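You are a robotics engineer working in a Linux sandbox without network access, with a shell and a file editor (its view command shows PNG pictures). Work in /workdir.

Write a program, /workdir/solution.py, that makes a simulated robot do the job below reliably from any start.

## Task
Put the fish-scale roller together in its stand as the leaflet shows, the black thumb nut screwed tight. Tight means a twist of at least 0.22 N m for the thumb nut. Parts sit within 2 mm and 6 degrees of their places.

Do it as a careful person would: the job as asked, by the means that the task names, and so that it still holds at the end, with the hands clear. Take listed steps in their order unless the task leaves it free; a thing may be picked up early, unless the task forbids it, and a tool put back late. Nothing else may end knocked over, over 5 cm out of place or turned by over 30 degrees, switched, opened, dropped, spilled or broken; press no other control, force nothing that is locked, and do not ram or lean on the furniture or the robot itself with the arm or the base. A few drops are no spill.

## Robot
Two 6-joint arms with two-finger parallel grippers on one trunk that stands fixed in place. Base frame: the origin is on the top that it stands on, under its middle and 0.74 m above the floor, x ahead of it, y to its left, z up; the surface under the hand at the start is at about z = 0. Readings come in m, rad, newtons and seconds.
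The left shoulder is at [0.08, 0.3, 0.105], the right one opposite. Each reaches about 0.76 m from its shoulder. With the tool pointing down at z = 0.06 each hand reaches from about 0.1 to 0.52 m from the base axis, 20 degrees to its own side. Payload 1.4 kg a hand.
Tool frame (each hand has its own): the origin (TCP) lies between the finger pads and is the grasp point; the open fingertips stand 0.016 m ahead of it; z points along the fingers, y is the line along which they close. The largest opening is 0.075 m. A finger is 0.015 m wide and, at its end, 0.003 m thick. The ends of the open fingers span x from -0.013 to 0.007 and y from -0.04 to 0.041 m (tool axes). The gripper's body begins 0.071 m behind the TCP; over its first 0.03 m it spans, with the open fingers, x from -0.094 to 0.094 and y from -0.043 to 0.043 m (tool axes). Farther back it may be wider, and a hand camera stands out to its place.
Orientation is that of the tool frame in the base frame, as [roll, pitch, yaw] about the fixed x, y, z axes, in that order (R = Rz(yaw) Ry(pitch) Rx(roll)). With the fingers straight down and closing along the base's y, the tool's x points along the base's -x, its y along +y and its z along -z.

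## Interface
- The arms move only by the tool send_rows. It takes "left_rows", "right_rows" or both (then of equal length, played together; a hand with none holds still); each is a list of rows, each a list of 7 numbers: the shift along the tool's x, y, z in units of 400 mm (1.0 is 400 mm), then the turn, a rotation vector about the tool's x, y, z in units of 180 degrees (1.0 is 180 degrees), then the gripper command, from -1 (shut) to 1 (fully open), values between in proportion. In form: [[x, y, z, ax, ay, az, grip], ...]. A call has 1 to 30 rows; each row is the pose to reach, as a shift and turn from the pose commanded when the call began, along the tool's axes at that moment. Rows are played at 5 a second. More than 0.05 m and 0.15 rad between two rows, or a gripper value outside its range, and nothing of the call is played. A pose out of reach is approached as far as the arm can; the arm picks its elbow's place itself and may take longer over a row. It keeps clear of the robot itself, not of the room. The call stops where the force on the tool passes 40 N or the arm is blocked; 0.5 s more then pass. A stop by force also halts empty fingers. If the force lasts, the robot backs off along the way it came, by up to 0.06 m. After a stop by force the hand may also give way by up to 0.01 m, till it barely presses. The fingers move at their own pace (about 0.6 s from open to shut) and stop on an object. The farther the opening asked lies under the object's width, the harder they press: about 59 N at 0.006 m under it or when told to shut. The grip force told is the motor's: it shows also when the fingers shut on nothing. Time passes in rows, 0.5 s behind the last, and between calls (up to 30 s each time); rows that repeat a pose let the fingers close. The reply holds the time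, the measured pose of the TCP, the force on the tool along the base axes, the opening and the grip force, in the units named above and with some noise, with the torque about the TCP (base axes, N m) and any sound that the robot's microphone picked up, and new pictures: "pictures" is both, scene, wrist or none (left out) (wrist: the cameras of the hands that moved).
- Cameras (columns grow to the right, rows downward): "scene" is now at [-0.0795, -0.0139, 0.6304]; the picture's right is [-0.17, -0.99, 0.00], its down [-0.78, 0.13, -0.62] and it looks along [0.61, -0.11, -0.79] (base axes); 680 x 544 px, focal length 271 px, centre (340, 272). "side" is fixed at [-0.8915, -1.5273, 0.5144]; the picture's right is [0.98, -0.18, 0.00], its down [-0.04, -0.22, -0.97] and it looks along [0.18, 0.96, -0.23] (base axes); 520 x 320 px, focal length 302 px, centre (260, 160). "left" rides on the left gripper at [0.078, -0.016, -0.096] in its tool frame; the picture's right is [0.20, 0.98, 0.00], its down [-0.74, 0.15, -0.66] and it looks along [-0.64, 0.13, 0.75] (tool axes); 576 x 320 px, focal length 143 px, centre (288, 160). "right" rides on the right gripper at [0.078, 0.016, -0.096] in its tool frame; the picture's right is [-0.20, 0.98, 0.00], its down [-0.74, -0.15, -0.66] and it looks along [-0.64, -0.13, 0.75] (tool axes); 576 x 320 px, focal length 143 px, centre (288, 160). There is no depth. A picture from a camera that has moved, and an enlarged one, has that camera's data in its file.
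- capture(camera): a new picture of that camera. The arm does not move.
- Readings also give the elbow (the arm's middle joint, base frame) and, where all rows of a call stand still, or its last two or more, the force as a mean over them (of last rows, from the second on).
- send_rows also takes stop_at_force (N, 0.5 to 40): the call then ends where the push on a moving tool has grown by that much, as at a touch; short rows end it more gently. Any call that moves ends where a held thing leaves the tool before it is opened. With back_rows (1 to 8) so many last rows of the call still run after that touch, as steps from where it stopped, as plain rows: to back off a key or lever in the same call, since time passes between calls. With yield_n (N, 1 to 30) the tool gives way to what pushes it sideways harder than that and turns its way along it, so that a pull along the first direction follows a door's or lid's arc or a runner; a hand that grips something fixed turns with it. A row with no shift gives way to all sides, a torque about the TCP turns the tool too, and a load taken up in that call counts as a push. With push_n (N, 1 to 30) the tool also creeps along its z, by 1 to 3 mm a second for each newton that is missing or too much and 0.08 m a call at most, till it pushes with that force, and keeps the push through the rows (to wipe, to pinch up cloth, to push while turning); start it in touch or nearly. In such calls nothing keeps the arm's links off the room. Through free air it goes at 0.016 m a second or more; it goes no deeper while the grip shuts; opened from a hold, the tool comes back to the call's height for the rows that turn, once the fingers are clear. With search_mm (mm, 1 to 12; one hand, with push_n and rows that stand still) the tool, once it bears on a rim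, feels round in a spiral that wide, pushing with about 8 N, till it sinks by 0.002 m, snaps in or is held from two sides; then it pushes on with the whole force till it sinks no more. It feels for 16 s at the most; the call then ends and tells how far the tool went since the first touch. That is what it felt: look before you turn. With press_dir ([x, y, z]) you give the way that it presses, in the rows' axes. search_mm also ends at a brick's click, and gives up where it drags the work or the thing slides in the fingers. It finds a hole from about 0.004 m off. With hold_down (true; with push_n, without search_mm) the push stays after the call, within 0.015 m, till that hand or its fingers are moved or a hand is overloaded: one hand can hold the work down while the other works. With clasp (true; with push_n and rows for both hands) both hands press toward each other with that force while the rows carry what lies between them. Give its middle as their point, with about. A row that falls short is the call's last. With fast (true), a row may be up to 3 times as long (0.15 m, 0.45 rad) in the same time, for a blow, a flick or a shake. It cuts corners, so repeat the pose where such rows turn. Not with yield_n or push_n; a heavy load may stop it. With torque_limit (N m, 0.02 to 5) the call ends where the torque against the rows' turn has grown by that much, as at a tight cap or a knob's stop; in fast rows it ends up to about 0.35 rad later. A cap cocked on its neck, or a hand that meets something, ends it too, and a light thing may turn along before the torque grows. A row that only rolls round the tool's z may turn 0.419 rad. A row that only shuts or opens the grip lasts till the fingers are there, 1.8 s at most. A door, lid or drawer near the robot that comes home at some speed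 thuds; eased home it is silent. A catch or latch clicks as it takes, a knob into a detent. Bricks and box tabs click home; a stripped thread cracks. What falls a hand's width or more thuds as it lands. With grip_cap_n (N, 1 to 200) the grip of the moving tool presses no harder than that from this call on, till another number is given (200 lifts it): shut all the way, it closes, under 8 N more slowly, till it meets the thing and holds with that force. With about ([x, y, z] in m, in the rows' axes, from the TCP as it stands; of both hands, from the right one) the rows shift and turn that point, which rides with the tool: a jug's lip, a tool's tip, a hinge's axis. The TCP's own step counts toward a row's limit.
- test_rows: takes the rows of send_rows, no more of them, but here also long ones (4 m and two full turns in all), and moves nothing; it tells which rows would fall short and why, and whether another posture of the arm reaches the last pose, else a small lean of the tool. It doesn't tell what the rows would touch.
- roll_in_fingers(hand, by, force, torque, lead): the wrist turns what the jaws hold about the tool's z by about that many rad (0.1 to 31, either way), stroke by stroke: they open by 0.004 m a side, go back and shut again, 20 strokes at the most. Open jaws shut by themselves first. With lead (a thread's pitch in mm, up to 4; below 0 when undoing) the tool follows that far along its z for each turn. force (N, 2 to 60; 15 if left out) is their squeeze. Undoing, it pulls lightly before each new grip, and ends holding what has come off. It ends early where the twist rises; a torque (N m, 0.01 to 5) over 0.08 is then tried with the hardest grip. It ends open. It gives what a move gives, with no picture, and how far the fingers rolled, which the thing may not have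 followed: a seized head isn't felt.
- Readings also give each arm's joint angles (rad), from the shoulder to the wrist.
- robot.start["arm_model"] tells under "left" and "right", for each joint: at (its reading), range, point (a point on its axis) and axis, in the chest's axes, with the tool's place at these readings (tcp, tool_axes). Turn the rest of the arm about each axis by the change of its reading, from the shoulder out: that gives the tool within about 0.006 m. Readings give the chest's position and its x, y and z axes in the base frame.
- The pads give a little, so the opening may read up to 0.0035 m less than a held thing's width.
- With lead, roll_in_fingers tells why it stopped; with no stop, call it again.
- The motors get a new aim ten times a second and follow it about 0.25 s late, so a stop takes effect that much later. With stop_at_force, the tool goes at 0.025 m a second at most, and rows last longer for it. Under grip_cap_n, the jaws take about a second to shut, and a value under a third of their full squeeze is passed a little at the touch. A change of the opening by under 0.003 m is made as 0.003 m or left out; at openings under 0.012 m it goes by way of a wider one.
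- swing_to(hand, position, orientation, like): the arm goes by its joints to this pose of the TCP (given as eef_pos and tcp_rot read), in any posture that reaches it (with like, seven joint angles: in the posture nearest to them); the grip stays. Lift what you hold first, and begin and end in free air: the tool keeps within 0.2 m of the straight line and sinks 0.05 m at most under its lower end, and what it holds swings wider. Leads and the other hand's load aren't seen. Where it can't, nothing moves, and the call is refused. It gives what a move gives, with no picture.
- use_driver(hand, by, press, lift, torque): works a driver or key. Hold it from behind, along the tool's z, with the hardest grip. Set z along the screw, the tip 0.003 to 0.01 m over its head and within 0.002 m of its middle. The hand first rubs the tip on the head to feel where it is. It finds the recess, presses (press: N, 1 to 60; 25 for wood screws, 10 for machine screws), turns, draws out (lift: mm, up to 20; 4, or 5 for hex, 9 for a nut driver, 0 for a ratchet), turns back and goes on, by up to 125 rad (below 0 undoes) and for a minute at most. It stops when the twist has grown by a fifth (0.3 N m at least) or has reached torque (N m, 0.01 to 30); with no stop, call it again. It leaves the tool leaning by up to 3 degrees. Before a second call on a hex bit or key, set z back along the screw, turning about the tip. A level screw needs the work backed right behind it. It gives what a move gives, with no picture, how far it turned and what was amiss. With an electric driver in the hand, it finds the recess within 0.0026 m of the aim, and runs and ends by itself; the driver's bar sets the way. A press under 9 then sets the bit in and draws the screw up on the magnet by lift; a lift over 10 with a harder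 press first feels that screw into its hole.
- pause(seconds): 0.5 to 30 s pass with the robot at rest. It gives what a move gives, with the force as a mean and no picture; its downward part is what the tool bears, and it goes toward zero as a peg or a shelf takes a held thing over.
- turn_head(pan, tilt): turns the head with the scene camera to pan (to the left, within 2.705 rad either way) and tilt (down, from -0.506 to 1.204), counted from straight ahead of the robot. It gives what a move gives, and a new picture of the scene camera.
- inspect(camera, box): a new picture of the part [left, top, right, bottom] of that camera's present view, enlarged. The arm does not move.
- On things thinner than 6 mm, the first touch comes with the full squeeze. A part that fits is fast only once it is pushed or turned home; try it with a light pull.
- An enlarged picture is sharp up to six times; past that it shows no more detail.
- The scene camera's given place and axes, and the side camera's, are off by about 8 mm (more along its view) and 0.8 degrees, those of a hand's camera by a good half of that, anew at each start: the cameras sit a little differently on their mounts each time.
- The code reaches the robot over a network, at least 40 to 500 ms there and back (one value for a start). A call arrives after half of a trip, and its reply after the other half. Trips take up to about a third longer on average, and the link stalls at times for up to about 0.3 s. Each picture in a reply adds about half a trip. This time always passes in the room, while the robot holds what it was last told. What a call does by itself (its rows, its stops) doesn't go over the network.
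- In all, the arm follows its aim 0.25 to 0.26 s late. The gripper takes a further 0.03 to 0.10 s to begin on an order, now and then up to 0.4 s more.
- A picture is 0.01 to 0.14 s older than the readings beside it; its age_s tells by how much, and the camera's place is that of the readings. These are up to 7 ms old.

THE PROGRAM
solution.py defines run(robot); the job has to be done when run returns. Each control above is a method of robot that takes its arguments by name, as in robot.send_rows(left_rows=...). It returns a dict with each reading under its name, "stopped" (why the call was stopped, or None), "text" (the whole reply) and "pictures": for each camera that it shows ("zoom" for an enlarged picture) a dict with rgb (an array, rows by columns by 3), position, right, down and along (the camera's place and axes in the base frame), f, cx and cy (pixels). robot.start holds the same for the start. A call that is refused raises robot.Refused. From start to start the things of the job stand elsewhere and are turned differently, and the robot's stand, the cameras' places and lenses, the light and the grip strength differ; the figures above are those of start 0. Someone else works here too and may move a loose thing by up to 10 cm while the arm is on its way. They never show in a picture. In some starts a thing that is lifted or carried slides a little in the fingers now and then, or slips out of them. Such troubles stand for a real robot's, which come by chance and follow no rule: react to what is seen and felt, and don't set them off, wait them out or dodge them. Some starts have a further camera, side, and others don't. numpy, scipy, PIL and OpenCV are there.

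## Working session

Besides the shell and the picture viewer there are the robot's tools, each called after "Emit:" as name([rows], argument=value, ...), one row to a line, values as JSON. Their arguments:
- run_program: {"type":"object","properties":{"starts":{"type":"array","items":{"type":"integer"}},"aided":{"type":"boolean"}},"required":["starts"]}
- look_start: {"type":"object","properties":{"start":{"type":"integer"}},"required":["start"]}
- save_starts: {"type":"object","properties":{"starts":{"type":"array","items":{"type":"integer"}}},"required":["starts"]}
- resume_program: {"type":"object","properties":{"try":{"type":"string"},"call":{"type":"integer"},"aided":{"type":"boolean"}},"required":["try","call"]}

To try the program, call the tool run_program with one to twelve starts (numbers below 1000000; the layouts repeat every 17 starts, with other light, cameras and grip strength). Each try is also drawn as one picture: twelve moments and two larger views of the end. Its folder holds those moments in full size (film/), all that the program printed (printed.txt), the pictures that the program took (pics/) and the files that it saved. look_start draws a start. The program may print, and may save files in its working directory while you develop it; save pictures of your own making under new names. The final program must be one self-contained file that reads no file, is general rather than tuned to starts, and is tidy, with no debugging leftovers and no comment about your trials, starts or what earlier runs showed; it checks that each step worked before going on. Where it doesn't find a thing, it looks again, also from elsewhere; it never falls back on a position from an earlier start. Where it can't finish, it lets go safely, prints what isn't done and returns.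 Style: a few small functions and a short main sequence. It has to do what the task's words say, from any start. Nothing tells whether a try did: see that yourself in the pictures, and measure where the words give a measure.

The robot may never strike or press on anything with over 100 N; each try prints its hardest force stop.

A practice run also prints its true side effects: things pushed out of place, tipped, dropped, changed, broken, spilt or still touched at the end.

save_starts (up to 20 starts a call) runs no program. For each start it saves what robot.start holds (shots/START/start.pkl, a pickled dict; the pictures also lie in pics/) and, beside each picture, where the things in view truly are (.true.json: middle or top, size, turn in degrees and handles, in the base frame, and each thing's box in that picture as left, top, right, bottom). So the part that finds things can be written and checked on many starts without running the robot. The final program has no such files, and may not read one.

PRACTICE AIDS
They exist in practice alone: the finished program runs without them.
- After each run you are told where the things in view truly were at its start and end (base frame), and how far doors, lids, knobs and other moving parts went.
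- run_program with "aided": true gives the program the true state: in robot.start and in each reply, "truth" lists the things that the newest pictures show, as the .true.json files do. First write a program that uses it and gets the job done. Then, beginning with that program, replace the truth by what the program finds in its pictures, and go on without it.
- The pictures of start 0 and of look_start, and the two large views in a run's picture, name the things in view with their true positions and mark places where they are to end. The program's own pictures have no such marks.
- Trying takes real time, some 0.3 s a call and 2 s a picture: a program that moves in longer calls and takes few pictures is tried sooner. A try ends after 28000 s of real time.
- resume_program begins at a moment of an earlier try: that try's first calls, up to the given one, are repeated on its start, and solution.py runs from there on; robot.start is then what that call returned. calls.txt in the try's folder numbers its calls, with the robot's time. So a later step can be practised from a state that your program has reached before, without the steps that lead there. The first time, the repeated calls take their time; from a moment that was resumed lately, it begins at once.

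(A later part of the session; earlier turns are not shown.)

```bash
cd /workdir; ls; ls src dev runs | head -100; wc -l src/*; cat src/a_geometry.py src/b_models.py
```

```text
__pycache__
dev
pics
runs
shots
show.py
solution.py
src
start0
dev:
all.sh
arm0.py
base1.py
dbg.py
e1.py
e2.py
e3.py
e4.py
e5.py
e6.py
e7.py
e8.py
ed.py
fit_003_start0.pkl
fit_004_start12.pkl
fit_004_start16.pkl
fit_004_start3.pkl
fit_004_start8.pkl
g1.py
g2.py
g3.py
geo.py
h1.py
h2.py
k1.py
kin.py
lay0.pkl
lay1.pkl
lay10.pkl
lay11.pkl
lay12.pkl
lay13.pkl
lay14.pkl
lay15.pkl
lay16.pkl
lay2.pkl
lay3.pkl
lay4.pkl
lay5.pkl
lay6.pkl
lay7.pkl
lay8.pkl
lay9.pkl
lib.py
mk.sh
n1.py
n2.py
n3.py
o1
o2
p1.py
quad.py
s1.py
t1.py
t2.py
t3.py
t4.py
t5.py
t6.py
t7.py
t8.py
v.py
vis.py

runs:
002_start0
003_start0
004_start12
004_start16
004_start3
004_start8
005_start16
005_start3
005_start7
006_start16
006_start3
007_start12
007_start3
012_start0
012_start1
012_start2
012_start3
012_start4
012_start5
012_start6
012_start7
012_start8
013_start10
013_start11
013_start12
013_start13
013_start14
013_start15
013_start16
013_start9
014_start6
015_start6
016_start11
016_start6
  154 src/a_geometry.py
   72 src/b_models.py
  108 src/c_vision.py
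  194 src/d_robot.py
   93 src/e_search.py
   92 src/f_bench.py
   79 src/g_survey.py
  189 src/h_handling.py
  981 total
"""Puts the fish-scale roller together in its stand and screws the thumb nut tight.

Things are found by fitting their outlines to pictures. Both arms and the head camera are first
calibrated against the stand; each part is then picked, measured in the hand, lined up and set down.
Poses are 4 x 4 matrices in metres; the sizes of things are written in millimetres.
"""
import cv2
import numpy as np
from scipy.optimize import least_squares
from scipy.sparse.csgraph import dijkstra
from scipy.spatial import ConvexHull
from scipy.spatial.transform import Rotation

MM = 1e-3
DEG = np.pi / 180
X, Y, Z = np.eye(3)


class Trouble(Exception):
    """A step did not work out."""


# ---------------------------------------------------------------- poses

def unit(v):
    return v / np.linalg.norm(v, axis=-1, keepdims=True)


def pose(turn=(0, 0, 0), at=(0, 0, 0)):
    """The pose, or array of poses, with this rotation vector and position."""
    turn, at = np.broadcast_arrays(np.asarray(turn, float), np.asarray(at, float))
    T = np.zeros(turn.shape[:-1] + (4, 4))
    T[..., :3, :3] = Rotation.from_rotvec(turn.reshape(-1, 3).copy()).as_matrix().reshape(turn.shape + (3,))
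    T[..., :3, 3], T[..., 3, 3] = at, 1
    return T


def spin(axis, angle):
    return pose(np.multiply.outer(angle, axis))


def shift(at):
    return pose(at=at)


def frame(axes, at):
    return pose(Rotation.from_matrix(np.transpose(axes)).as_rotvec(), at)


inv = np.linalg.inv


def apply(T, points):
    return points @ np.swapaxes(T[..., :3, :3], -1, -2) + (T[..., None, :3, 3] if T.ndim > 2 else T[:3, 3])


def moved(T, step):
    return T @ pose(step[..., :3], step[..., 3:])


def offset(A, B):
    """The turn and shift that lead from A to B, in A's axes."""
    D = inv(A) @ B
    return np.concatenate([Rotation.from_matrix(D[..., :3, :3]).as_rotvec(), D[..., :3, 3]], axis=-1)


def tilt(T):
    return np.arccos(np.clip(T[..., 2, 2], -1, 1))


# ---------------------------------------------------------------- shapes

def circle(r, z, n=48, at=(0, 0)):
    a = np.arange(n) * 2 * np.pi / n
    return np.c_[at[0] + r * np.cos(a), at[1] + r * np.sin(a), np.full(n, z)] * MM


def rectangle(a, b, z, r=0, at=(0, 0)):
    arc = np.linspace(0, np.pi / 2, 4 if r else 1)
    corners = [np.multiply(sign, (a - r, b - r)) + r * np.c_[np.cos(arc + i * np.pi / 2), np.sin(arc + i * np.pi / 2)]
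               for i, sign in enumerate([(1, 1), (-1, 1), (-1, -1), (1, -1)])]
    return np.c_[np.concatenate(corners) + at, np.full(4 * len(arc), z)] * MM


def loop(points):
    return np.stack([points, np.roll(points, -1, axis=0)], axis=1)


class Solid:
    """The convex hull of some points."""
    dents = 0.25 * MM  # how far the surface may lie inside the hull

    def __init__(self, *points):
        self.points = np.concatenate(points)
        self.planes = np.unique(ConvexHull(self.points).equations.round(7), axis=0)

    def distance(self, points):
        return (self.planes[:, :3] @ points.reshape(-1, 3).T + self.planes[:, 3:]).max(0).reshape(points.shape[:-1])

    def hides(self, eye, points, slack=0.0):
        start = self.planes[:, :3] @ eye + self.planes[:, 3] + slack
        rate = (points - eye) @ self.planes[:, :3].T
        crossing = -start / np.where(abs(rate) < 1e-12, 1e-12, rate)
        return np.where(rate < 0, crossing, 0).max(1) < np.where(rate >= 0, crossing, 1).min(1).clip(max=1)

    def outline(self, pixels):
        return self.points[cv2.convexHull(np.float32(pixels), returnPoints=False)[:, 0]]


class Fluted(Solid):
    """A solid made of loops of 64 points, whose outline follows them into the flutes."""
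    dents = 0.8 * MM

    def outline(self, pixels):
        corners, trace = cv2.convexHull(np.float32(pixels), returnPoints=False)[:, 0], []
        for a, b in zip(corners, np.roll(corners, -1)):
            steps = (b - a + 32) % 64 - 32
            steps = steps if a // 64 == b // 64 and abs(steps) < 8 else 1
            trace += [a - a % 64 + (a + k) % 64 for k in range(0, steps, np.sign(steps))]
        return self.points[trace]


def rod(r, z0, z1, chamfer=0, n=48, at=(0, 0)):
    return Solid(*[circle(r - c, z, n, at) for c, z in ((chamfer, z0), (0, z0 + chamfer), (0, z1 - chamfer), (chamfer, z1))])


def block(a, b, z0, z1, r=0, at=(0, 0)):
    return Solid(rectangle(a, b, z0, r, at), rectangle(a, b, z1, r, at))


class Shape:
    """What a thing shows in a picture: the outlines of its solids, and its creases."""

    def __init__(self, solids, creases=()):
        self.solids, self.creases = list(solids), list(creases)

    def edges(self, view, T, screens=(), gap=5):
        """Visible edge points: in the thing's frame, in the picture, and their normals there."""
        M = inv(view.T) @ T
        lines = np.concatenate([loop(solid.outline(view.pixels(apply(M, solid.points)))) for solid in self.solids] + self.creases)
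        along = np.diff(view.pixels(apply(M, lines)), axis=1)[:, 0]
        length = np.linalg.norm(along, axis=1).clip(1e-6, 1500)
        ends = np.cumsum(length)
        marks = np.arange(gap / 2, ends[-1], max(gap, ends[-1] / 900))
        i = np.searchsorted(ends, marks)
        points = lines[i, 1] + (lines[i, 0] - lines[i, 1]) * ((ends[i] - marks) / length[i])[:, None]
        seen = view.shows(apply(T, points))
        for solid in self.solids:
            seen[seen] = ~solid.hides(inv(M)[:3, 3], points[seen], solid.dents)
        for solid, P in screens:
            seen[seen] = ~solid.hides(apply(inv(P), view.T[:3, 3]), apply(inv(P) @ T, points[seen]), -1.5 * MM)
        return points[seen], view.pixels(apply(M, points[seen])), unit(along[i[seen], ::-1] * (1, -1) + 1e-9)


# ---------------------------------------------------------------- the things of the job

class Thing:
    """A thing of the job. Its frame lies in the middle of its underside; T is None while it is not found."""

    def __init__(self, name, shape, bulk, turns):
        self.name, self.shape, self.bulk, self.turns, self.T = name, shape, bulk, turns, None
        self.points = np.concatenate([solid.points for solid in bulk])


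class Part(Thing):
    """A part of the roller. It may be held at any of its bands (width, height), and ends with its underside at seat."""

    def __init__(self, name, shape, bulk, turns, colour, bands, seat):
        super().__init__(name, shape, bulk, turns)
        self.colour, self.bands, self.seat = colour, np.multiply(bands, MM), seat * MM
        self.width, self.height = 2 * self.points[:, 0].max(), self.points[:, 2].max()
        self.middle = bulk[0].points.mean(0)


def ring(name, colour, width, height, seat):
    r = width / 2
    shape = Shape([rod(r, 0, height, 0.6)], [loop(circle(r - 0.6, height)), loop(circle(6.2, height)), loop(circle(5.4, height - 0.8))])
    bands = [(width, z) for z in np.linspace(height / 2, height - 2.5, 3)]
    return Part(name, shape, [rod(r + 0.4, 0, height, n=12)], 0, colour, bands, seat)


def make_handle():
    grip = Solid(rectangle(11, 11, 0, 3), rectangle(12, 12, 1, 4), rectangle(12, 12, 78, 4))
    shape = Shape([grip, rod(16, 78, 84), rod(5, 84, 152, 0.5), rod(3.65, 152, 164, 0.7)], [loop(circle(16, 84))])
    bulk = [block(12, 12, 0, 78, 4), rod(16.4, 78, 84, n=12), rod(5.3, 84, 164, n=8)]
    return Part("handle", shape, bulk, 4, (-0.1, -0.8, 0.1), [(32, 81), (10, 102), (10, 122), (10, 140)], 12)


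def make_nut():
    flutes = 1 + np.outer(0.034 * np.cos(np.arange(64) * np.pi / 4), (1, 1, 0))
    shape = Shape([Fluted(circle(17, 0.7, 64) * flutes, circle(17, 16.5, 64) * flutes, circle(14.2, 20, 64))], [loop(circle(4.5, 0))])
    return Part("thumb nut", shape, [rod(17, 0, 20, n=12)], 8, "black", [(34, 11), (34, 14), (34, 17)], 164)


def make_parts():
    """The parts in the leaflet's order."""
    return [make_handle(),
            ring("lower stitch disc", "white", 47.9, 8, 96),
            ring("narrow spacer", (-0.7, 0, 0.4), 34, 10, 104),
            ring("scale drum", (0.7, 0.1, -0.9), 45, 26, 114),
            ring("wide spacer", (-0.45, 0.25, -0.5), 34, 16, 140),
            ring("upper stitch disc", "white", 47.9, 8, 156),
            make_nut()]


def make_stand():
    creases = [loop(rectangle(50, 50, 45)), loop(rectangle(12.45, 12.45, 45))]
    return Thing("stand", Shape([], creases), [block(65, 65, 0, 8), block(50, 50, 8, 45)], 4)


def make_pan():
    creases = [loop(rectangle(114, 159, 14, 14)), loop(rectangle(95, 135, 8, at=(-6, -9))),
               loop(rectangle(25, 25, 32, at=(-15, 95))), loop(rectangle(13, 13, 32, at=(-15, 95)))]
    rim = [block(a, b, 0, 15, at=(x * s, y * s)) for a, b, x, y in ((3, 160, 112, 0), (115, 3, 0, 157)) for s in (1, -1)]
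    pegs = [Solid(circle(11, 8, 8, at), circle(11, 18, 8, at), circle(4.5, 25, 8, at))
            for at in ((-60, 20), (45, 20), (-60, -45), (-60, -110), (45, -110))]
    return Thing("pan", Shape([], creases), [block(112, 157, 0, 8), block(25, 25, 8, 32, at=(-15, 95)), *rim, *pegs], 1)


def make_leaflet():
    def panel(half, low, high):
        return loop(np.array([(x, 0.4545 * up - 96.5, 0.892 * up) for x, up in ((-half, low), (half, low), (half, high), (-half, high))]) * MM)
    bulk = Solid(rectangle(210, 97, 0), rectangle(210, 2, 266, at=(0, 39)))
    return Thing("leaflet", Shape([], [panel(210, 0, 297), panel(200, 10, 267), panel(200, 97, 182)]), [bulk], 1)
```

```bash
cd /workdir; cat src/c_vision.py src/d_robot.py
```

```text
# ---------------------------------------------------------------- pictures

def camera_pose(picture):
    return frame([picture["right"], picture["down"], picture["along"]], picture["position"])


class View:
    """A picture together with the pose of its camera."""

    def __init__(self, picture, T, eye=None):
        self.T, self.eye, self.f, self.grains = T, eye, picture["f"], {}
        self.picture = picture  #DBG
        self.centre = np.array([picture["cx"], picture["cy"]]) - 0.5
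        self.rgb = np.asarray(picture["rgb"], np.float32) / 255
        self.size = np.array(self.rgb.shape[1::-1])
        self.lab = cv2.GaussianBlur(cv2.cvtColor(self.rgb, cv2.COLOR_RGB2Lab), (0, 0), 0.7) * np.float32([1, 1.5, 1.5])

    def pixels(self, local):
        return local[..., :2] / np.maximum(local[..., 2:], 1e-3) * self.f + self.centre

    def project(self, points):
        return self.pixels(apply(inv(self.T), points))

    def shows(self, points):
        uv = self.project(points)
        return ((uv > 3) & (uv < self.size - 4)).all(-1)

    def ground(self, uv, z):
        """The points at height z that these pixels show."""
        d = (np.asarray(uv, float) - self.centre) / self.f
        ray = np.concatenate([d, np.ones_like(d[..., :1])], axis=-1) @ self.T[:3, :3].T
        return self.T[:3, 3] + ray * (z - self.T[2, 3]) / ray[..., 2:]

    def grain(self, scale):
        if scale not in self.grains:
            self.grains[scale] = grain(self.lab, scale)
        return self.grains[scale]


def grain(image, scale):
    """Which way the edges of an image run, at a scale in pixels: the cosine and sine of twice their normal's angle."""
    soft = cv2.GaussianBlur(image, (0, 0), 0.6 * scale) * scale
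    twice = np.sum((cv2.Sobel(soft, -1, 1, 0) + 1j * cv2.Sobel(soft, -1, 0, 1)) ** 2, axis=2)
    twice /= abs(twice) + 200
    return cv2.GaussianBlur(np.float32(np.dstack([twice.real, twice.imag])), (0, 0), 0.7 * scale)


def sample(image, uv):
    grid = np.float32(uv).reshape(-1, uv.shape[-2], 2)
    values = cv2.remap(image, grid[..., 0], grid[..., 1], cv2.INTER_LINEAR, borderMode=cv2.BORDER_REPLICATE)
    return values.reshape(*uv.shape[:-1], -1)


def nearest_edges(view, uv, normals, reach):
    """How far along each normal the picture has its nearest clear edge, and how clear that is."""
    steps = np.arange(-reach - 1, reach + 1.01, 0.5)
    across = uv[:, None] + steps[:, None] * normals[:, None]
    profile = sum(sample(view.lab, across + k * normals[:, None, ::-1] * (1, -1)) for k in (-1.2, 0, 1.2)) / 3
    slope = np.linalg.norm(profile[:, 2:] - profile[:, :-2], axis=2)
    before, here, after, steps = slope[:, :-2], slope[:, 1:-1], slope[:, 2:], steps[2:-2]
    peak = (here >= before) & (here >= after)
    best = np.arange(len(uv)), (peak * np.sqrt(here) * np.exp(-0.7 * (steps / reach) ** 2)).argmax(1)
    a, b, c = before[best], here[best], after[best]
    fraction = np.clip((c - a) / np.maximum(2 * b - a - c, 1e-6), -1, 1)
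    return steps[best[1]] + 0.25 * fraction, np.clip((b - 0.6) / 3, 0, 1) * peak.any(1)


def edge_rates(view, T, points, normals):
    """How the edge points move along their normals as the thing turns and shifts."""
    M = inv(view.T) @ T
    local = apply(M, points)
    rate = (np.c_[normals, -(normals * local[:, :2]).sum(1) / local[:, 2]] * view.f / local[:, 2:]) @ M[:3, :3]
    return np.c_[np.cross(points, rate), rate]


def fit(shape, views, T, reaches=(10, 6, 3, 2), spread=(0.2, 0.2, 0.2, 0.02, 0.02, 0.02), screens=()):
    """Moves a shape onto the edges in the views. Gives its pose, the share of edges that match, and the certainty."""
    guess, prior = T, np.diag(1 / np.square(spread))
    for reach in reaches:
        found = [(view, *shape.edges(view, T, screens)) for view in views]
        found = [(edge_rates(view, T, points, normals), *nearest_edges(view, uv, normals, reach))
                 for view, points, uv, normals in found if len(points) > 8]
        if not found:
            return T, 0.0, prior
        rates, miss, clear = map(np.concatenate, zip(*found))
        step, pull = np.zeros(6), prior @ offset(guess, T)
        for scale in np.geomspace(reach / 1.5, max(0.5, reach / 5), 6):
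            weight = clear / (1 + ((miss - rates @ step) / scale) ** 2) ** 2 / (2 * scale) ** 2
            certainty = rates.T @ (rates * weight[:, None]) + prior
            step = np.linalg.solve(certainty, rates.T @ (weight * miss) - pull)
        T = moved(T, step)
    return T, np.mean((abs(miss - rates @ step) < 1) & (clear > 0.2)), certainty


def slide(shape, view, T, span, screens=()):
    """Shifts a shape across the view, by up to span, to where its edges match best. Gives its pose and a score."""
    points, uv, normals = shape.edges(view, T, screens, gap=7)
    if len(points) <= 8:
        return T, 0.0
    metres = apply(inv(view.T) @ T, points)[:, 2].mean() / view.f
    stride = int(span / metres / 14) + 1
    steps = np.arange(-span / metres, span / metres + 0.1, stride)
    shifts = np.stack(np.meshgrid(steps, steps), axis=-1).reshape(-1, 2)
    twice = (normals @ (1, 1j)) ** 2
    score = (sample(view.grain(stride), uv + shifts[:, None]) * np.c_[twice.real, twice.imag]).sum(2).clip(0).mean(1)
    return shift(view.T[:3, :2] @ shifts[score.argmax()] * metres) @ T, score.max()


# ---------------------------------------------------------------- the robot

JOINTS = [0, 1, 3, 4, 5, 6]
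POINTING_DOWN = spin(Y, np.pi)
WIDEST = 75 * MM

# Balls (x, z, radius) that cover a finger, and (x, y, z, radius) that cover the gripper and its camera.
FINGER_BALLS = np.array([(6, 14.5, 1.5), (5.5, 9, 2), (5, 3, 2.5), (4.5, -4, 3), (3.5, -11, 4), (2, -20, 5.5),
                         (0, -31, 8), (-3, -45, 11), (-3, 14.5, 1.5), (-8, 9, 2), (-12, 3, 2), (-17, -4, 2),
                         (-23, -11, 2), (-32, -18, 2), (-44, -26, 3), (-58, -34, 3), (-73, -40, 3), (-90, -47, 4),
                         (-4, 0, 2.5), (-12, -18, 4), (-25, -34, 6), (-48, -46, 7)]) * MM
GRIPPER_BALLS = np.array([(x, y, -75, 18) for x in (-77, -55, -33, -11) for y in (-45, -22, 0, 22, 45)]
                         + [(-45, 0, z, 34) for z in (-105, -135, -165)]
                         + [(86, 14, -106, 22), (86, -14, -106, 22), (50, 0, -116, 16), (15, 0, -116, 14)]) * MM


def finger_solids(gap):
    lower = [(7.5, 0, 16), (-4.6, 0, 16), (8, 2.5, 16), (-4.6, 2.5, 16)]
    middle = [(7.5, 0, -11), (8, 7.5, -11), (-25, 0, -11), (-25, 3, -11)]
    upper = [(7.5, 0, -57), (8, 27, -57), (-95, 0, -45), (-95, 3, -57)]
    return [Solid((np.array(middle + end) * MM + Y * gap / 2) * (1, side, 1)) for side in (1, -1) for end in (lower, upper)]


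def hand_balls(gap):
    x, z, r = FINGER_BALLS.T
    return np.concatenate([np.c_[x, side * (gap / 2 + r), z, r] for side in (1, -1)] + [GRIPPER_BALLS])


class Eye:
    """A camera of the robot. Its subclasses tell where it is."""

    def __init__(self, robot, name):
        picture = robot.start["pictures"][name]
        self.robot, self.name = robot, name
        self.f, self.size = picture["f"], np.array(np.shape(picture["rgb"])[1::-1])

    def look(self, points=None, margin=0.0):
        """The whole picture, or an enlarged one that holds these points with a margin round them."""
        if points is None:
            return View(self.robot.capture(camera=self.name)["pictures"][self.name], self.camera(), self)
        local = apply(inv(self.camera()), np.atleast_2d(points))
        depth = np.maximum(local[:, 2:], 0.03)
        low, high = (np.clip((local[:, :2] + m) / depth * self.f + self.size / 2, 0, self.size) for m in (-margin, margin))
        half = self.size / 2 * np.clip(((high.max(0) - low.min(0)) / self.size).max(), 1 / 6, 1)
        middle = np.clip((low.min(0) + high.max(0)) / 2, half, self.size - half)
        box = np.r_[middle - half, middle + half].round().astype(int).tolist()
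        return View(self.robot.inspect(camera=self.name, box=box)["pictures"]["zoom"], self.camera(), self)


class Head(Eye):
    ERRORS = np.r_[[0.012] * 3, 0.007, 0.007, 0.014]

    def __init__(self, robot):
        super().__init__(robot, "scene")
        self.mount, self.error, self.q = camera_pose(robot.start["pictures"]["scene"]), np.zeros(6), None

    def camera(self, q=None):
        return moved(self.mount, self.error)


class Arm(Eye):
    """An arm, steered by its joint readings. Its errors are those of the joints, the foot and the camera mount."""
    ERRORS = np.r_[0.012, 0.012, 0.015, 0.04, 0.04, 0.04, 0.02, 0.02, 0.001, [0.012] * 3, [0.007] * 3, 0.003, 0.003, 0.007]
    SQUARE = np.radians([0, 30, 75, 75, 90, 0])  # the readings with the tool straight ahead and pointing down

    def __init__(self, robot, name):
        super().__init__(robot, name)
        model, chest = robot.start["arm_model"][name], np.array(robot.start["chest position"])
        self.zero, self.limits, points, axes = (np.array(model[key])[JOINTS] for key in ("at", "range", "point", "axis"))
        self.points, self.axes, self.side = points + chest, unit(axes), np.sign(points[0, 1])
        self.tcp = frame(model["tool_axes"], model["tcp"] + chest)
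        self.error, self.opening, self.aim, self.refused = np.zeros(18), WIDEST, self.zero, []
        self.sag = np.zeros(6)  # how far the aim must lie beyond the readings that are wanted
        self.load, self.hold = None, None  # the part in the fingers, and its pose in the tool's frame
        self.read(robot.start)
        self.mount = inv(self.chain(self.q)[0]) @ camera_pose(robot.start["pictures"][name])

    def read(self, reply):
        self.q, self.gap = np.array(reply[self.name + "_joint angles"])[JOINTS], reply[self.name + "_finger_gap"]
        self.force, self.torque = (np.array(reply[self.name + key]) for key in ("_contact_force", "_ft_torque"))
        self.reply = reply  #DBG
        return reply

    def chain(self, q):
        """The tool's pose and the joints' places as the robot itself reckons them."""
        T, joints = np.broadcast_to(np.eye(4), q.shape[:-1] + (4, 4)), []
        for i, (point, axis) in enumerate(zip(self.points, self.axes)):
            joints.append(T[..., :3, :3] @ point + T[..., :3, 3])
            link = spin(axis, q[..., i] - self.zero[i])
            link[..., :3, 3] = point - link[..., :3, :3] @ point
            T = T @ link
        return T @ self.tcp, np.stack(joints, axis=-2)

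    def foot(self):
        return moved(shift(self.points[0]), self.error[6:12]) @ shift(-self.points[0])

    def tool(self, q=None):
        return self.foot() @ self.chain((self.q if q is None else q) + self.error[:6])[0]

    def camera(self, q=None):
        return moved(self.tool(q) @ self.mount, self.error[12:])

    def solids(self):
        """The arm's links and hand, without the fingers."""
        joints, cube = self.chain(self.q)[1], block(35, 35, -35, 35).points
        links = [(Solid(cube + a, cube + b), np.eye(4)) for a, b in zip(joints[:5], joints[1:])]
        hand = [block(55, 60, -190, -57, at=(-42, 0)), block(50, 12, -130, -100, at=(50, 0)), block(20, 32, -128, -88, at=(88, 0))]
        return links + [(solid, self.tool()) for solid in hand]

    def solve(self, T):
        """The joint readings for these tool poses, and how far they stay inside the arm's limits (rad)."""
        home, joints = self.chain(self.SQUARE)
        wrist, targets = np.r_[joints[5, :2], joints[4, 2]], (inv(self.foot()) @ T).reshape(-1, 4, 4) @ inv(home)
        out = targets[:, :3, :3] @ wrist + targets[:, :3, 3] - joints[0]
        heading, radius = np.arctan2(out[:, 1], out[:, 0]), np.hypot(out[:, 0], out[:, 1])
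        pitch, sway, roll = Rotation.from_matrix((spin(Z, -heading) @ targets)[:, :3, :3]).as_euler("YXZ").T
        rise, upper, fore, hand = np.diff([*joints[:4], wrist], axis=0) @ (1j, 0, 1)
        span = out[:, 2] + 1j * radius - rise - hand * np.exp(1j * pitch)
        stretch = (abs(span) ** 2 - abs(upper) ** 2 - abs(fore) ** 2) / (2 * abs(upper * fore))
        elbow = np.arccos(stretch.clip(-1, 1)) - np.angle(fore / upper)
        shoulder = np.angle(span / (upper + fore * np.exp(1j * elbow)))
        q = np.c_[-self.side * heading, shoulder, elbow, pitch - shoulder - elbow, self.side * sway, self.side * roll]
        q += self.SQUARE - self.error[:6]
        room = np.c_[q - self.limits[:, 0], self.limits[:, 1] - q, 1.25 - abs(sway), 2 * (0.985 - stretch), 5 * (radius - 0.05)].min(1)
        return q.reshape(*T.shape[:-2], 6), room.reshape(T.shape[:-2])

    def rows(self, path):
        steps = offset(self.chain(self.aim)[0], self.chain(np.array(path))[0])
        return np.c_[steps[:, 3:] / 0.4, steps[:, :3] / np.pi, [2 * self.opening / WIDEST - 1] * len(path)].tolist()

    def spaced(self, corners, pace=1.0):
        """A path through these joint readings, in steps short enough for one row each."""
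        path = [self.aim]
        for q in corners:
            trace = self.chain(np.linspace(path[-1], q, 9))[0]
            step = np.linalg.norm(offset(trace[:-1], trace[1:]).reshape(8, 2, 3), axis=2) / (0.13, 0.04)
            path += list(np.linspace(path[-1], q, int(8 * step.max() / pace) + 2)[1:])
        return np.array(path[1:])

    def play(self, path, length=30, **options):
        """Sends a path to the robot, piece by piece, each once the robot has found it clear of its own body."""
        for piece in np.array_split(path, -(-len(path) // length)):
            rows = {self.name + "_rows": self.rows(piece)}
            said = self.robot.test_rows(**rows)["text"]
            if "fall short" in said:
                dbg("REFUSED", said[:300])  #DBG
                self.refused.append(piece)
                raise Trouble("the arm cannot go that way")
            stopped = self.read(self.robot.send_rows(**rows, **options))["stopped"]
            self.aim = self.q if stopped else piece[-1]
            if stopped:
                raise Trouble(stopped)

    def move(self, corners, pace=1.0, **options):
        self.play(self.spaced(corners, pace), 20, **options)

    def wiggle(self, strengths):
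        """Offsets for a path that keep the joints from sticking; strength 1 is just what their friction holds back."""
        reach = np.linalg.norm(self.chain(self.aim)[1][4, :2] - self.points[0, :2])
        friction = np.array([5, 3 + 24 * reach, -10, 7, 6, 5]) / 1000
        return np.outer(strengths * (-1) ** (np.arange(len(strengths)) // 2), friction)

    def ease(self, T, step=4 * MM, settle=True, **options):
        """Takes the tool straight to T. In free air it can then settle there, with a fading wiggle."""
        here = self.tool(self.aim - self.sag)
        way = offset(here, T)
        count = int(max(np.linalg.norm(way[3:]), 0.1 * np.linalg.norm(way[:3])) / step) + 1
        strengths = np.r_[[0.9] * count, np.linspace(1.8, 0.4, 24) if settle else np.linspace(1, 0.5, 8), 0]
        path, room = self.solve(moved(here, np.outer(np.minimum(np.arange(1, len(strengths) + 1) / count, 1), way)))
        if room[-1] < 0:
            raise Trouble("that is out of reach")
        self.play(path + self.sag + self.wiggle(strengths), **options)
        if settle:
            self.sag = np.clip(0.3 * self.sag + 0.7 * (self.aim - self.q), -0.015, 0.015)

    def grip(self, opening, force=40):
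        self.opening = min(opening, WIDEST)
        self.play([self.aim] * 6, grip_cap_n=force)

    def recentre(self):
        """Makes the robot's own aim equal to the one kept here."""
        T = self.chain(self.aim)[0]
        angles = Rotation.from_matrix(T[:3, :3]).as_euler("xyz")
        self.read(self.robot.swing_to(hand=self.name, position=T[:3, 3].tolist(), orientation=angles.tolist()))

    def reaching(self, heading, out, z, lean, sway=0.0, roll=0.0):
        """The tool's pose, given from the arm's own foot."""
        return (shift(self.points[0] * (1, 1, 0)) @ spin(Z, heading) @ shift(np.multiply.outer(out, X) + np.multiply.outer(z, Z))
                @ spin(Y, -lean) @ spin(X, sway) @ POINTING_DOWN @ spin(Z, roll))

    def parked(self):
        return self.solve(self.reaching(self.side, 0.21, 0.22, 0.4))[0]
```

```bash
cd /workdir; cat src/e_search.py src/f_bench.py src/g_survey.py
```

```text
# ---------------------------------------------------------------- finding things

CELL = 3 * MM
TOP = np.stack(np.meshgrid(np.arange(-0.06, 0.9, CELL), np.arange(-0.48, 0.66, CELL)), axis=-1)  # the bench, as a map


def from_above(view, image, z):
    return sample(image, view.project(np.dstack([TOP, np.full(TOP.shape[:2], z)])))


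def find_upright(thing, view):
    """Tries every place and turn on the bench for a large thing. Gives its pose and how well it matches."""
    lines = np.concatenate(thing.shape.creases)
    lines = lines[lines[:, 0, 2] == lines[:, 1, 2]]
    pad = int(np.linalg.norm(lines[..., :2], axis=2).max() / CELL) + 2
    maps = {z: np.pad(grain(from_above(view, view.lab, z), 1), ((pad, pad), (pad, pad), (0, 0))) for z in set(lines[:, 0, 2])}
    tries = []
    for yaw in np.arange(0, 2 * np.pi / thing.turns, 3 / pad):
        score = 0
        for z, top in maps.items():
            stencil = np.zeros((2 * pad + 1, 2 * pad + 1, 2), np.float32)
            for a, b in apply(spin(Z, yaw), lines[lines[:, 0, 2] == z])[..., :2] / CELL + pad:
                twice = 2 * np.arctan2(*(b - a)[::-1])
                cv2.line(stencil, a.round().astype(int), b.round().astype(int), (-np.cos(twice), -np.sin(twice)))
            score = score + cv2.matchTemplate(top, stencil, cv2.TM_CCORR)
        if thing.name == "leaflet":
            score *= unit(TOP + 1e-6) @ (-np.sin(yaw), np.cos(yaw)) > 0.7  # its print faces the robot
        tries.append((score.max(), pose(Z * yaw, [*TOP.reshape(-1, 2)[score.argmax()], 0])))
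    tries.sort(key=lambda t: -t[0])
    fits = [fit(thing.shape, [view], T, (3, 2, 2), (0.004, 0.004, 0.05, 0.02, 0.02, 0.004)) for _, T in tries[:4]]
    return max(fits, key=lambda f: f[1])[:2]


def bench_colour(view):
    near = np.c_[TOP[70:290:3, 45:170:3].reshape(-1, 2), np.zeros(74 * 42)]
    return np.median(sample(view.rgb, view.project(near[view.shows(near)])), axis=0)


def likeness(view, colour, plain):
    """How much each pixel looks like this colour, given as the logarithm of its ratio to the bench's colour."""
    ratio = np.log((cv2.GaussianBlur(view.rgb, (0, 0), 0.8) + 0.02) / (plain + 0.02))
    light = ratio.mean(2)
    tint = ratio - light[..., None]
    strength = np.linalg.norm(tint, axis=2) + 1e-6
    if isinstance(colour, str):
        return np.float32(np.clip((light if colour == "white" else -0.8 * light) / 0.25 - 0.6, 0, 1) * np.clip(3 - strength / 0.12, 0, 1))
    return np.float32(np.clip((tint @ unit(colour - np.mean(colour)) / strength - 0.8) / 0.12, 0, 1) * np.clip(strength / 0.15 - 0.8, 0, 1))


def blobs(part, view, plain, screens):
    """The places on the bench that look most like a patch of the part's colour and size."""
    top = from_above(view, likeness(view, part.colour, plain), 0.02)[..., 0]
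    places = np.c_[TOP[top > 0], np.full((top > 0).sum(), 0.02)]
    top[top > 0] *= view.shows(places) & ~np.any([solid.hides(apply(inv(T), view.T[:3, 3]), apply(inv(T), places)) for solid, T in screens], axis=0)
    r = part.width / 2 / CELL
    score = cv2.GaussianBlur(top, (0, 0), 0.8 * r) - 1.5 * cv2.GaussianBlur(top, (0, 0), 2 * r)
    peaks = (score == cv2.dilate(score, np.ones((9, 9)))) & (score > 0.04)
    return [np.r_[at, 0.02] for at in TOP[peaks][np.argsort(-score[peaks])[:6]]]


def attitudes(part):
    """Ways in which a part may stand, lean or lie."""
    long = part.points[:, 2].max() > 0.1
    leans = [(0, 1)] + ([(30, 16), (60, 32), (80, 36), (98, 36)] if long else [(20, 6), (40, 10), (65, 12), (90, 16)])
    return [spin(Z, way) @ spin(Y, lean * DEG) @ spin(Z, turn)
            for lean, ways in leans + [(180, 1)] * (part.turns == 8)
            for way in np.arange(ways) * 2 * np.pi / ways
            for turn in (np.arange(3) * 2 * np.pi / 3 / part.turns if part.turns else [0])]


def stands_out(part, view, T, alike):
    """How much more the part's body shows its colour than the surroundings do."""
    rim = Shape(part.shape.solids[:1]).edges(view, T)[1]
    if len(rim) < 8:
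        return 0.0
    inside, outside = (sample(alike, rim.mean(0) + (rim - rim.mean(0)) * k).mean() for k in (0.7, 1.35))
    return inside - outside


def examine(part, view, at, plain, others):
    """Fits the part, however it lies, to what the view shows round a place. Gives its pose and how well it matches."""
    tries, pixel, alike = [], view.project(at), likeness(view, part.colour, plain)
    for A in attitudes(part):
        height = apply(A, part.middle)[2] - apply(A, part.points)[:, 2].min() + 0.008
        tries.append(slide(part.shape, view, shift(view.ground(pixel, height)) @ A @ shift(-part.middle), 0.012 + part.middle[2] / 2))
    tries.sort(key=lambda t: -t[1])
    fits = [fit(part.shape, [view], T, (6, 4, 3, 2, 2), (0.3, 0.3, 0.3, 0.015, 0.015, 0.015)) for T, _ in tries[:14]]
    fits = [(T, match * min(1, stands_out(part, view, T, alike) / 0.5)) for T, match, _ in fits
            if -0.02 < apply(T, part.points)[:, 2].min() < 0.06
            and all(np.median(solid.distance(apply(inv(P) @ T, part.points))) > -0.002 for solid, P in others)]
    return max([(T, match - 0.04 * tilt(T)) for T, match in fits], key=lambda f: f[1], default=(None, 0.0))


# ---------------------------------------------------------------- the bench

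ROOM = [block(1000, 1000, -100, 0), block(1000, 50, 0, 1000, at=(0, 750))]  # the bench top and the wall on its left
BODY = [Solid(circle(40, 0, 8), circle(22, 400, 8, (-65, 0))), rod(52, 0, 12, n=8),  # the head's pole and the arms' feet
        *[solid for y in (300, -300) for solid in (rod(52, 0, 150, n=8, at=(60, y)), block(36, 100, 0, 30, at=(60, y)))]]


class Bench:
    """The robot, and what it knows of the things before it."""

    def __init__(self, robot):
        self.head, self.arms = Head(robot), [Arm(robot, "left"), Arm(robot, "right")]
        self.stand, self.pan, self.leaflet, self.parts = make_stand(), make_pan(), make_leaflet(), make_parts()
        self.random = np.random.default_rng(0)

    def solids(self, *but):
        things = (self.stand, self.pan, self.leaflet, *self.parts)
        return [(solid, thing.T) for thing in things if thing.T is not None and thing not in but for solid in thing.bulk]

    def screens(self, eye, *but):
        """Whatever may hide a thing from a camera."""
        found = self.solids(*but)
        for arm in self.arms:
            found += [(solid, arm.tool()) for solid in finger_solids(arm.gap + 0.005)] + (arm.solids() if arm is not eye else [])
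            if arm.load and arm.load not in but:
                found += [(solid, arm.tool() @ arm.hold) for solid in arm.load.bulk]
        return found

    def risk(self, arm, q, gap, margin=0.0, laden=False):
        """How near each of these postures comes to anything: 0 far off, 1 at a touch."""
        load = [np.c_[apply(arm.hold, arm.load.points), np.zeros(len(arm.load.points))]] if laden and arm.load else []
        balls, joints = np.concatenate([hand_balls(gap), *load]), arm.chain(q)[1]
        centres = np.concatenate([apply(arm.tool(q), balls[:, :3]), joints[:, 3:5]], axis=1)
        radii = np.r_[balls[:, 3], 0.045, 0.045]
        upper, out = joints[:, 2:3] - joints[:, 1:2], centres - joints[:, 1:2]
        share = np.clip((out * upper).sum(2) / (upper ** 2).sum(2), 0, 1)[..., None]
        own = [np.linalg.norm(out - share * upper, axis=2) - 0.05] + [solid.distance(centres) for solid in BODY]
        others = [solid.distance(centres) for solid in ROOM] + [solid.distance(apply(inv(T), centres)) for solid, T in self.solids()]
        soft = np.where(radii > 0.012, 0.007, 0.003)
        scaled = np.concatenate([(own - radii) / 0.008, (others - radii - np.reshape(margin, (-1, 1))) / soft])
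        return np.exp(-scaled.min(2).clip(-9)).sum(0)

    def route(self, arm, goal, margin):
        """Joint readings that lead to the goal, by the shortest clear way through some random postures."""
        ends = np.array([arm.aim, goal])
        limit, places = max(0.6, 1.2 * self.risk(arm, ends, arm.gap, 0, True).max()), arm.tool(ends)[:, :3, 3]

        def clear(q):
            T = arm.tool(q)
            away = np.linalg.norm(T[:, None, :3, 3] - places, axis=2).min(1)
            same, room = arm.solve(T)
            return (self.risk(arm, q, arm.gap, np.minimum(margin, away / 4), True) < limit) & (room > 0) & (abs(same - q).max(1) < 0.02)

        nodes = np.linspace(*ends, 400) + self.random.normal(size=(400, 6)) * self.random.uniform(0.05, 0.5, (400, 1))
        nodes = np.concatenate([ends, nodes[clear(nodes)][:120]])
        cost = np.linalg.norm((nodes[:, None] - nodes) * (3, 3, 3, 2, 2, 1), axis=2) + 0.2
        for _ in range(600):
            before, way = dijkstra(cost, indices=1, return_predecessors=True)[1], [0]
            while before[way[-1]] >= 0:
                way.append(before[way[-1]])
            blocked = [(a, b) for a, b in zip(way, way[1:]) if not clear(np.linspace(nodes[a], nodes[b], int(12 * cost[a, b]))).all()]
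            if len(way) == 1:
                break
            if not blocked:
                return nodes[way[1:]]
            for a, b in blocked:
                cost[a, b] = cost[b, a] = 0
        raise Trouble("no clear way")

    def travel(self, arm, goal, margin=0.02):
        arm.move(self.route(arm, goal, margin), 0.6 if arm.load else 0.9)

    def park(self, arm):
        if abs(arm.aim - arm.parked()).max() > 0.2:
            self.travel(arm, arm.parked())

    def viewpoints(self, arm, point, count, margin):
        """Postures, as unlike each other as can be, from which the hand's camera sees a point."""
        heading = np.arctan2(*(point - arm.points[0])[1::-1])
        low, high = (heading - 0.7, 0.15, 0.08, -0.2, -0.6, -1.2), (heading + 0.7, 0.55, 0.28, 1.1, 0.6, 1.2)
        q, room = arm.solve(arm.reaching(*self.random.uniform(low, high, (5000, 6)).T))
        camera = arm.camera(q)
        ray = point - camera[:, :3, 3]
        good = np.flatnonzero((room > 0.15) & ((unit(ray) * unit(camera[:, :3, 2] + 0.3 * camera[:, :3, 1])).sum(1) > 0.9) & (unit(ray)[:, 2] < -0.6))
        good = good[self.risk(arm, q[good], WIDEST, margin) < 0.2]
        q = q[good[np.argsort(np.linalg.norm(ray[good], axis=1))[:max(count, 2 * len(good) // 3)]]]
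        chosen = list(q[:1])
        while 0 < len(chosen) < count:
            chosen.append(q[np.linalg.norm(q[:, None] - chosen, axis=2).min(1).argmax()])
        return chosen


# ---------------------------------------------------------------- keeping track of things

def calibrate(bench):
    """Finds the errors of the arms and cameras from looks at the stand."""
    stand, eyes, sightings = bench.stand, [bench.head, *bench.arms], []
    first = pose(Z * offset(np.eye(4), stand.T)[2], stand.T[:3, 3] * (1, 1, 0))

    def misfits(x):
        stand.T = moved(first, np.r_[0, 0, x[:3] * 0.01, 0])
        for eye, error in zip(eyes, np.split(x[3:], [6, 24])):
            eye.error = error * eye.ERRORS
        return np.concatenate([x[3:]] + [weight @ offset(eye.camera(q) @ seen, stand.T) for eye, q, seen, weight in sightings])

    def sight(eye, x):
        view, screens = eye.look(apply(stand.T, stand.points), 0.02), bench.screens(eye, stand)
        starts = [slide(stand.shape, view, moved(stand.T, np.r_[0, 0, turn, 0, 0, rise]), 0.05, screens)[0]
                  for turn in (-0.06, 0, 0.06) for rise in (-0.015, 0, 0.015)]
        T, match, certainty = max((fit(stand.shape, [view], T, (20, 14, 10, 6, 3, 2, 2), screens=screens) for T in starts), key=lambda f: f[1])
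        dbg("sight", eye.name, round(match, 2), offset(stand.T, T) * U)  #DBG
        if match > 0.93:
            doubt = inv(certainty) + np.diag(np.square([0.002] * 3 + [0.0006] * 3))
            sightings.append((eye, eye.q, inv(view.T) @ T, inv(np.linalg.cholesky(doubt))))
            x = least_squares(misfits, x, loss="soft_l1", f_scale=2, max_nfev=6).x
            misfits(x)
        return x

    x = sight(bench.head, np.zeros(45))
    for arm in bench.arms:
        for q in bench.viewpoints(arm, apply(stand.T, Z * 0.045), 8, 0.035):
            bench.travel(arm, q, 0.04)
            x = sight(arm, x)
        bench.park(arm)
    dbg("calibrated", np.square(misfits(x)).sum(), len(sightings), stand.T[:3, 3] * 1000, *["\n" + str(e.error * 1000) for e in eyes])  #DBG


def measure(bench, thing, views, T, span, spread=(0.15, 0.15, 0.15, 0.008, 0.008, 0.008), shape=None, but=()):
    """Fits a thing near where it is thought to be. Gives its pose, or None if it is not seen there."""
    view, shape, screens = views[0], shape or thing.shape, bench.screens(views[0].eye, thing, *but)

    def best(starts, reaches):
        return max((fit(shape, views, start, reach + (5, 3, 2, 2), spread, screens) for start in starts for reach in reaches), key=lambda f: f[1])

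    found = best((T, slide(shape, view, T, span, screens)[0]), [(), (18, 12, 8)])[0]
    ray = found[:3, 3] - view.T[:3, 3]
    found, match, _ = best([shift(ray * k) @ found for k in (0, -0.015, 0.015)], [()])
    shown = len(shape.edges(view, found, screens)[0]) / (len(shape.edges(view, found)[0]) + 1)
    dbg("  measure", thing.name, view.eye.name, f"{match:.2f} {shown:.2f}", (offset(T, found) * U).round(1), *[keep(v, shape, found, screens, thing.name) for v in views])  #DBG
    return found if match > 0.55 and shown > 0.25 else None


def search(bench, thing, eye):
    """Looks for a thing in all that a camera shows. Gives its pose or None."""
    view = eye.look()
    if not isinstance(thing, Part):
        T, match = find_upright(thing, view)
        dbg("search", thing.name, eye.name, T[:3, 3] * 1000, round(match, 2))  #DBG
        if thing is bench.leaflet:
            return T if match > 0.55 else None
        return measure(bench, thing, [eye.look(apply(T, thing.points), 0.02)], T, 0.02, (0.004, 0.004, 0.1, 0.02, 0.02, 0.004))
    plain, best = bench_colour(view), (None, 0.62)
    for at in blobs(thing, view, plain, bench.screens(eye, thing, bench.stand, bench.pan) + [(solid, np.eye(4)) for solid in BODY]):
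        found = examine(thing, eye.look(at, 0.045 + thing.middle[2] / 2), at, plain, bench.solids(thing))
        dbg("search", thing.name, eye.name, at * 1000, round(found[1], 2))  #DBG
        best = max(best, found, key=lambda f: f[1])
        if best[1] > 0.82:
            break
    return best[0]


def locate(bench, thing):
    """Sees with the head's camera whether a thing is where it was, and searches for it if not."""
    if thing.T is not None:
        view = bench.head.look(apply(thing.T, thing.points), 0.015)
        T = measure(bench, thing, [view], thing.T, 0.01)
        if T is not None:
            return
    thing.T = search(bench, thing, bench.head)
```

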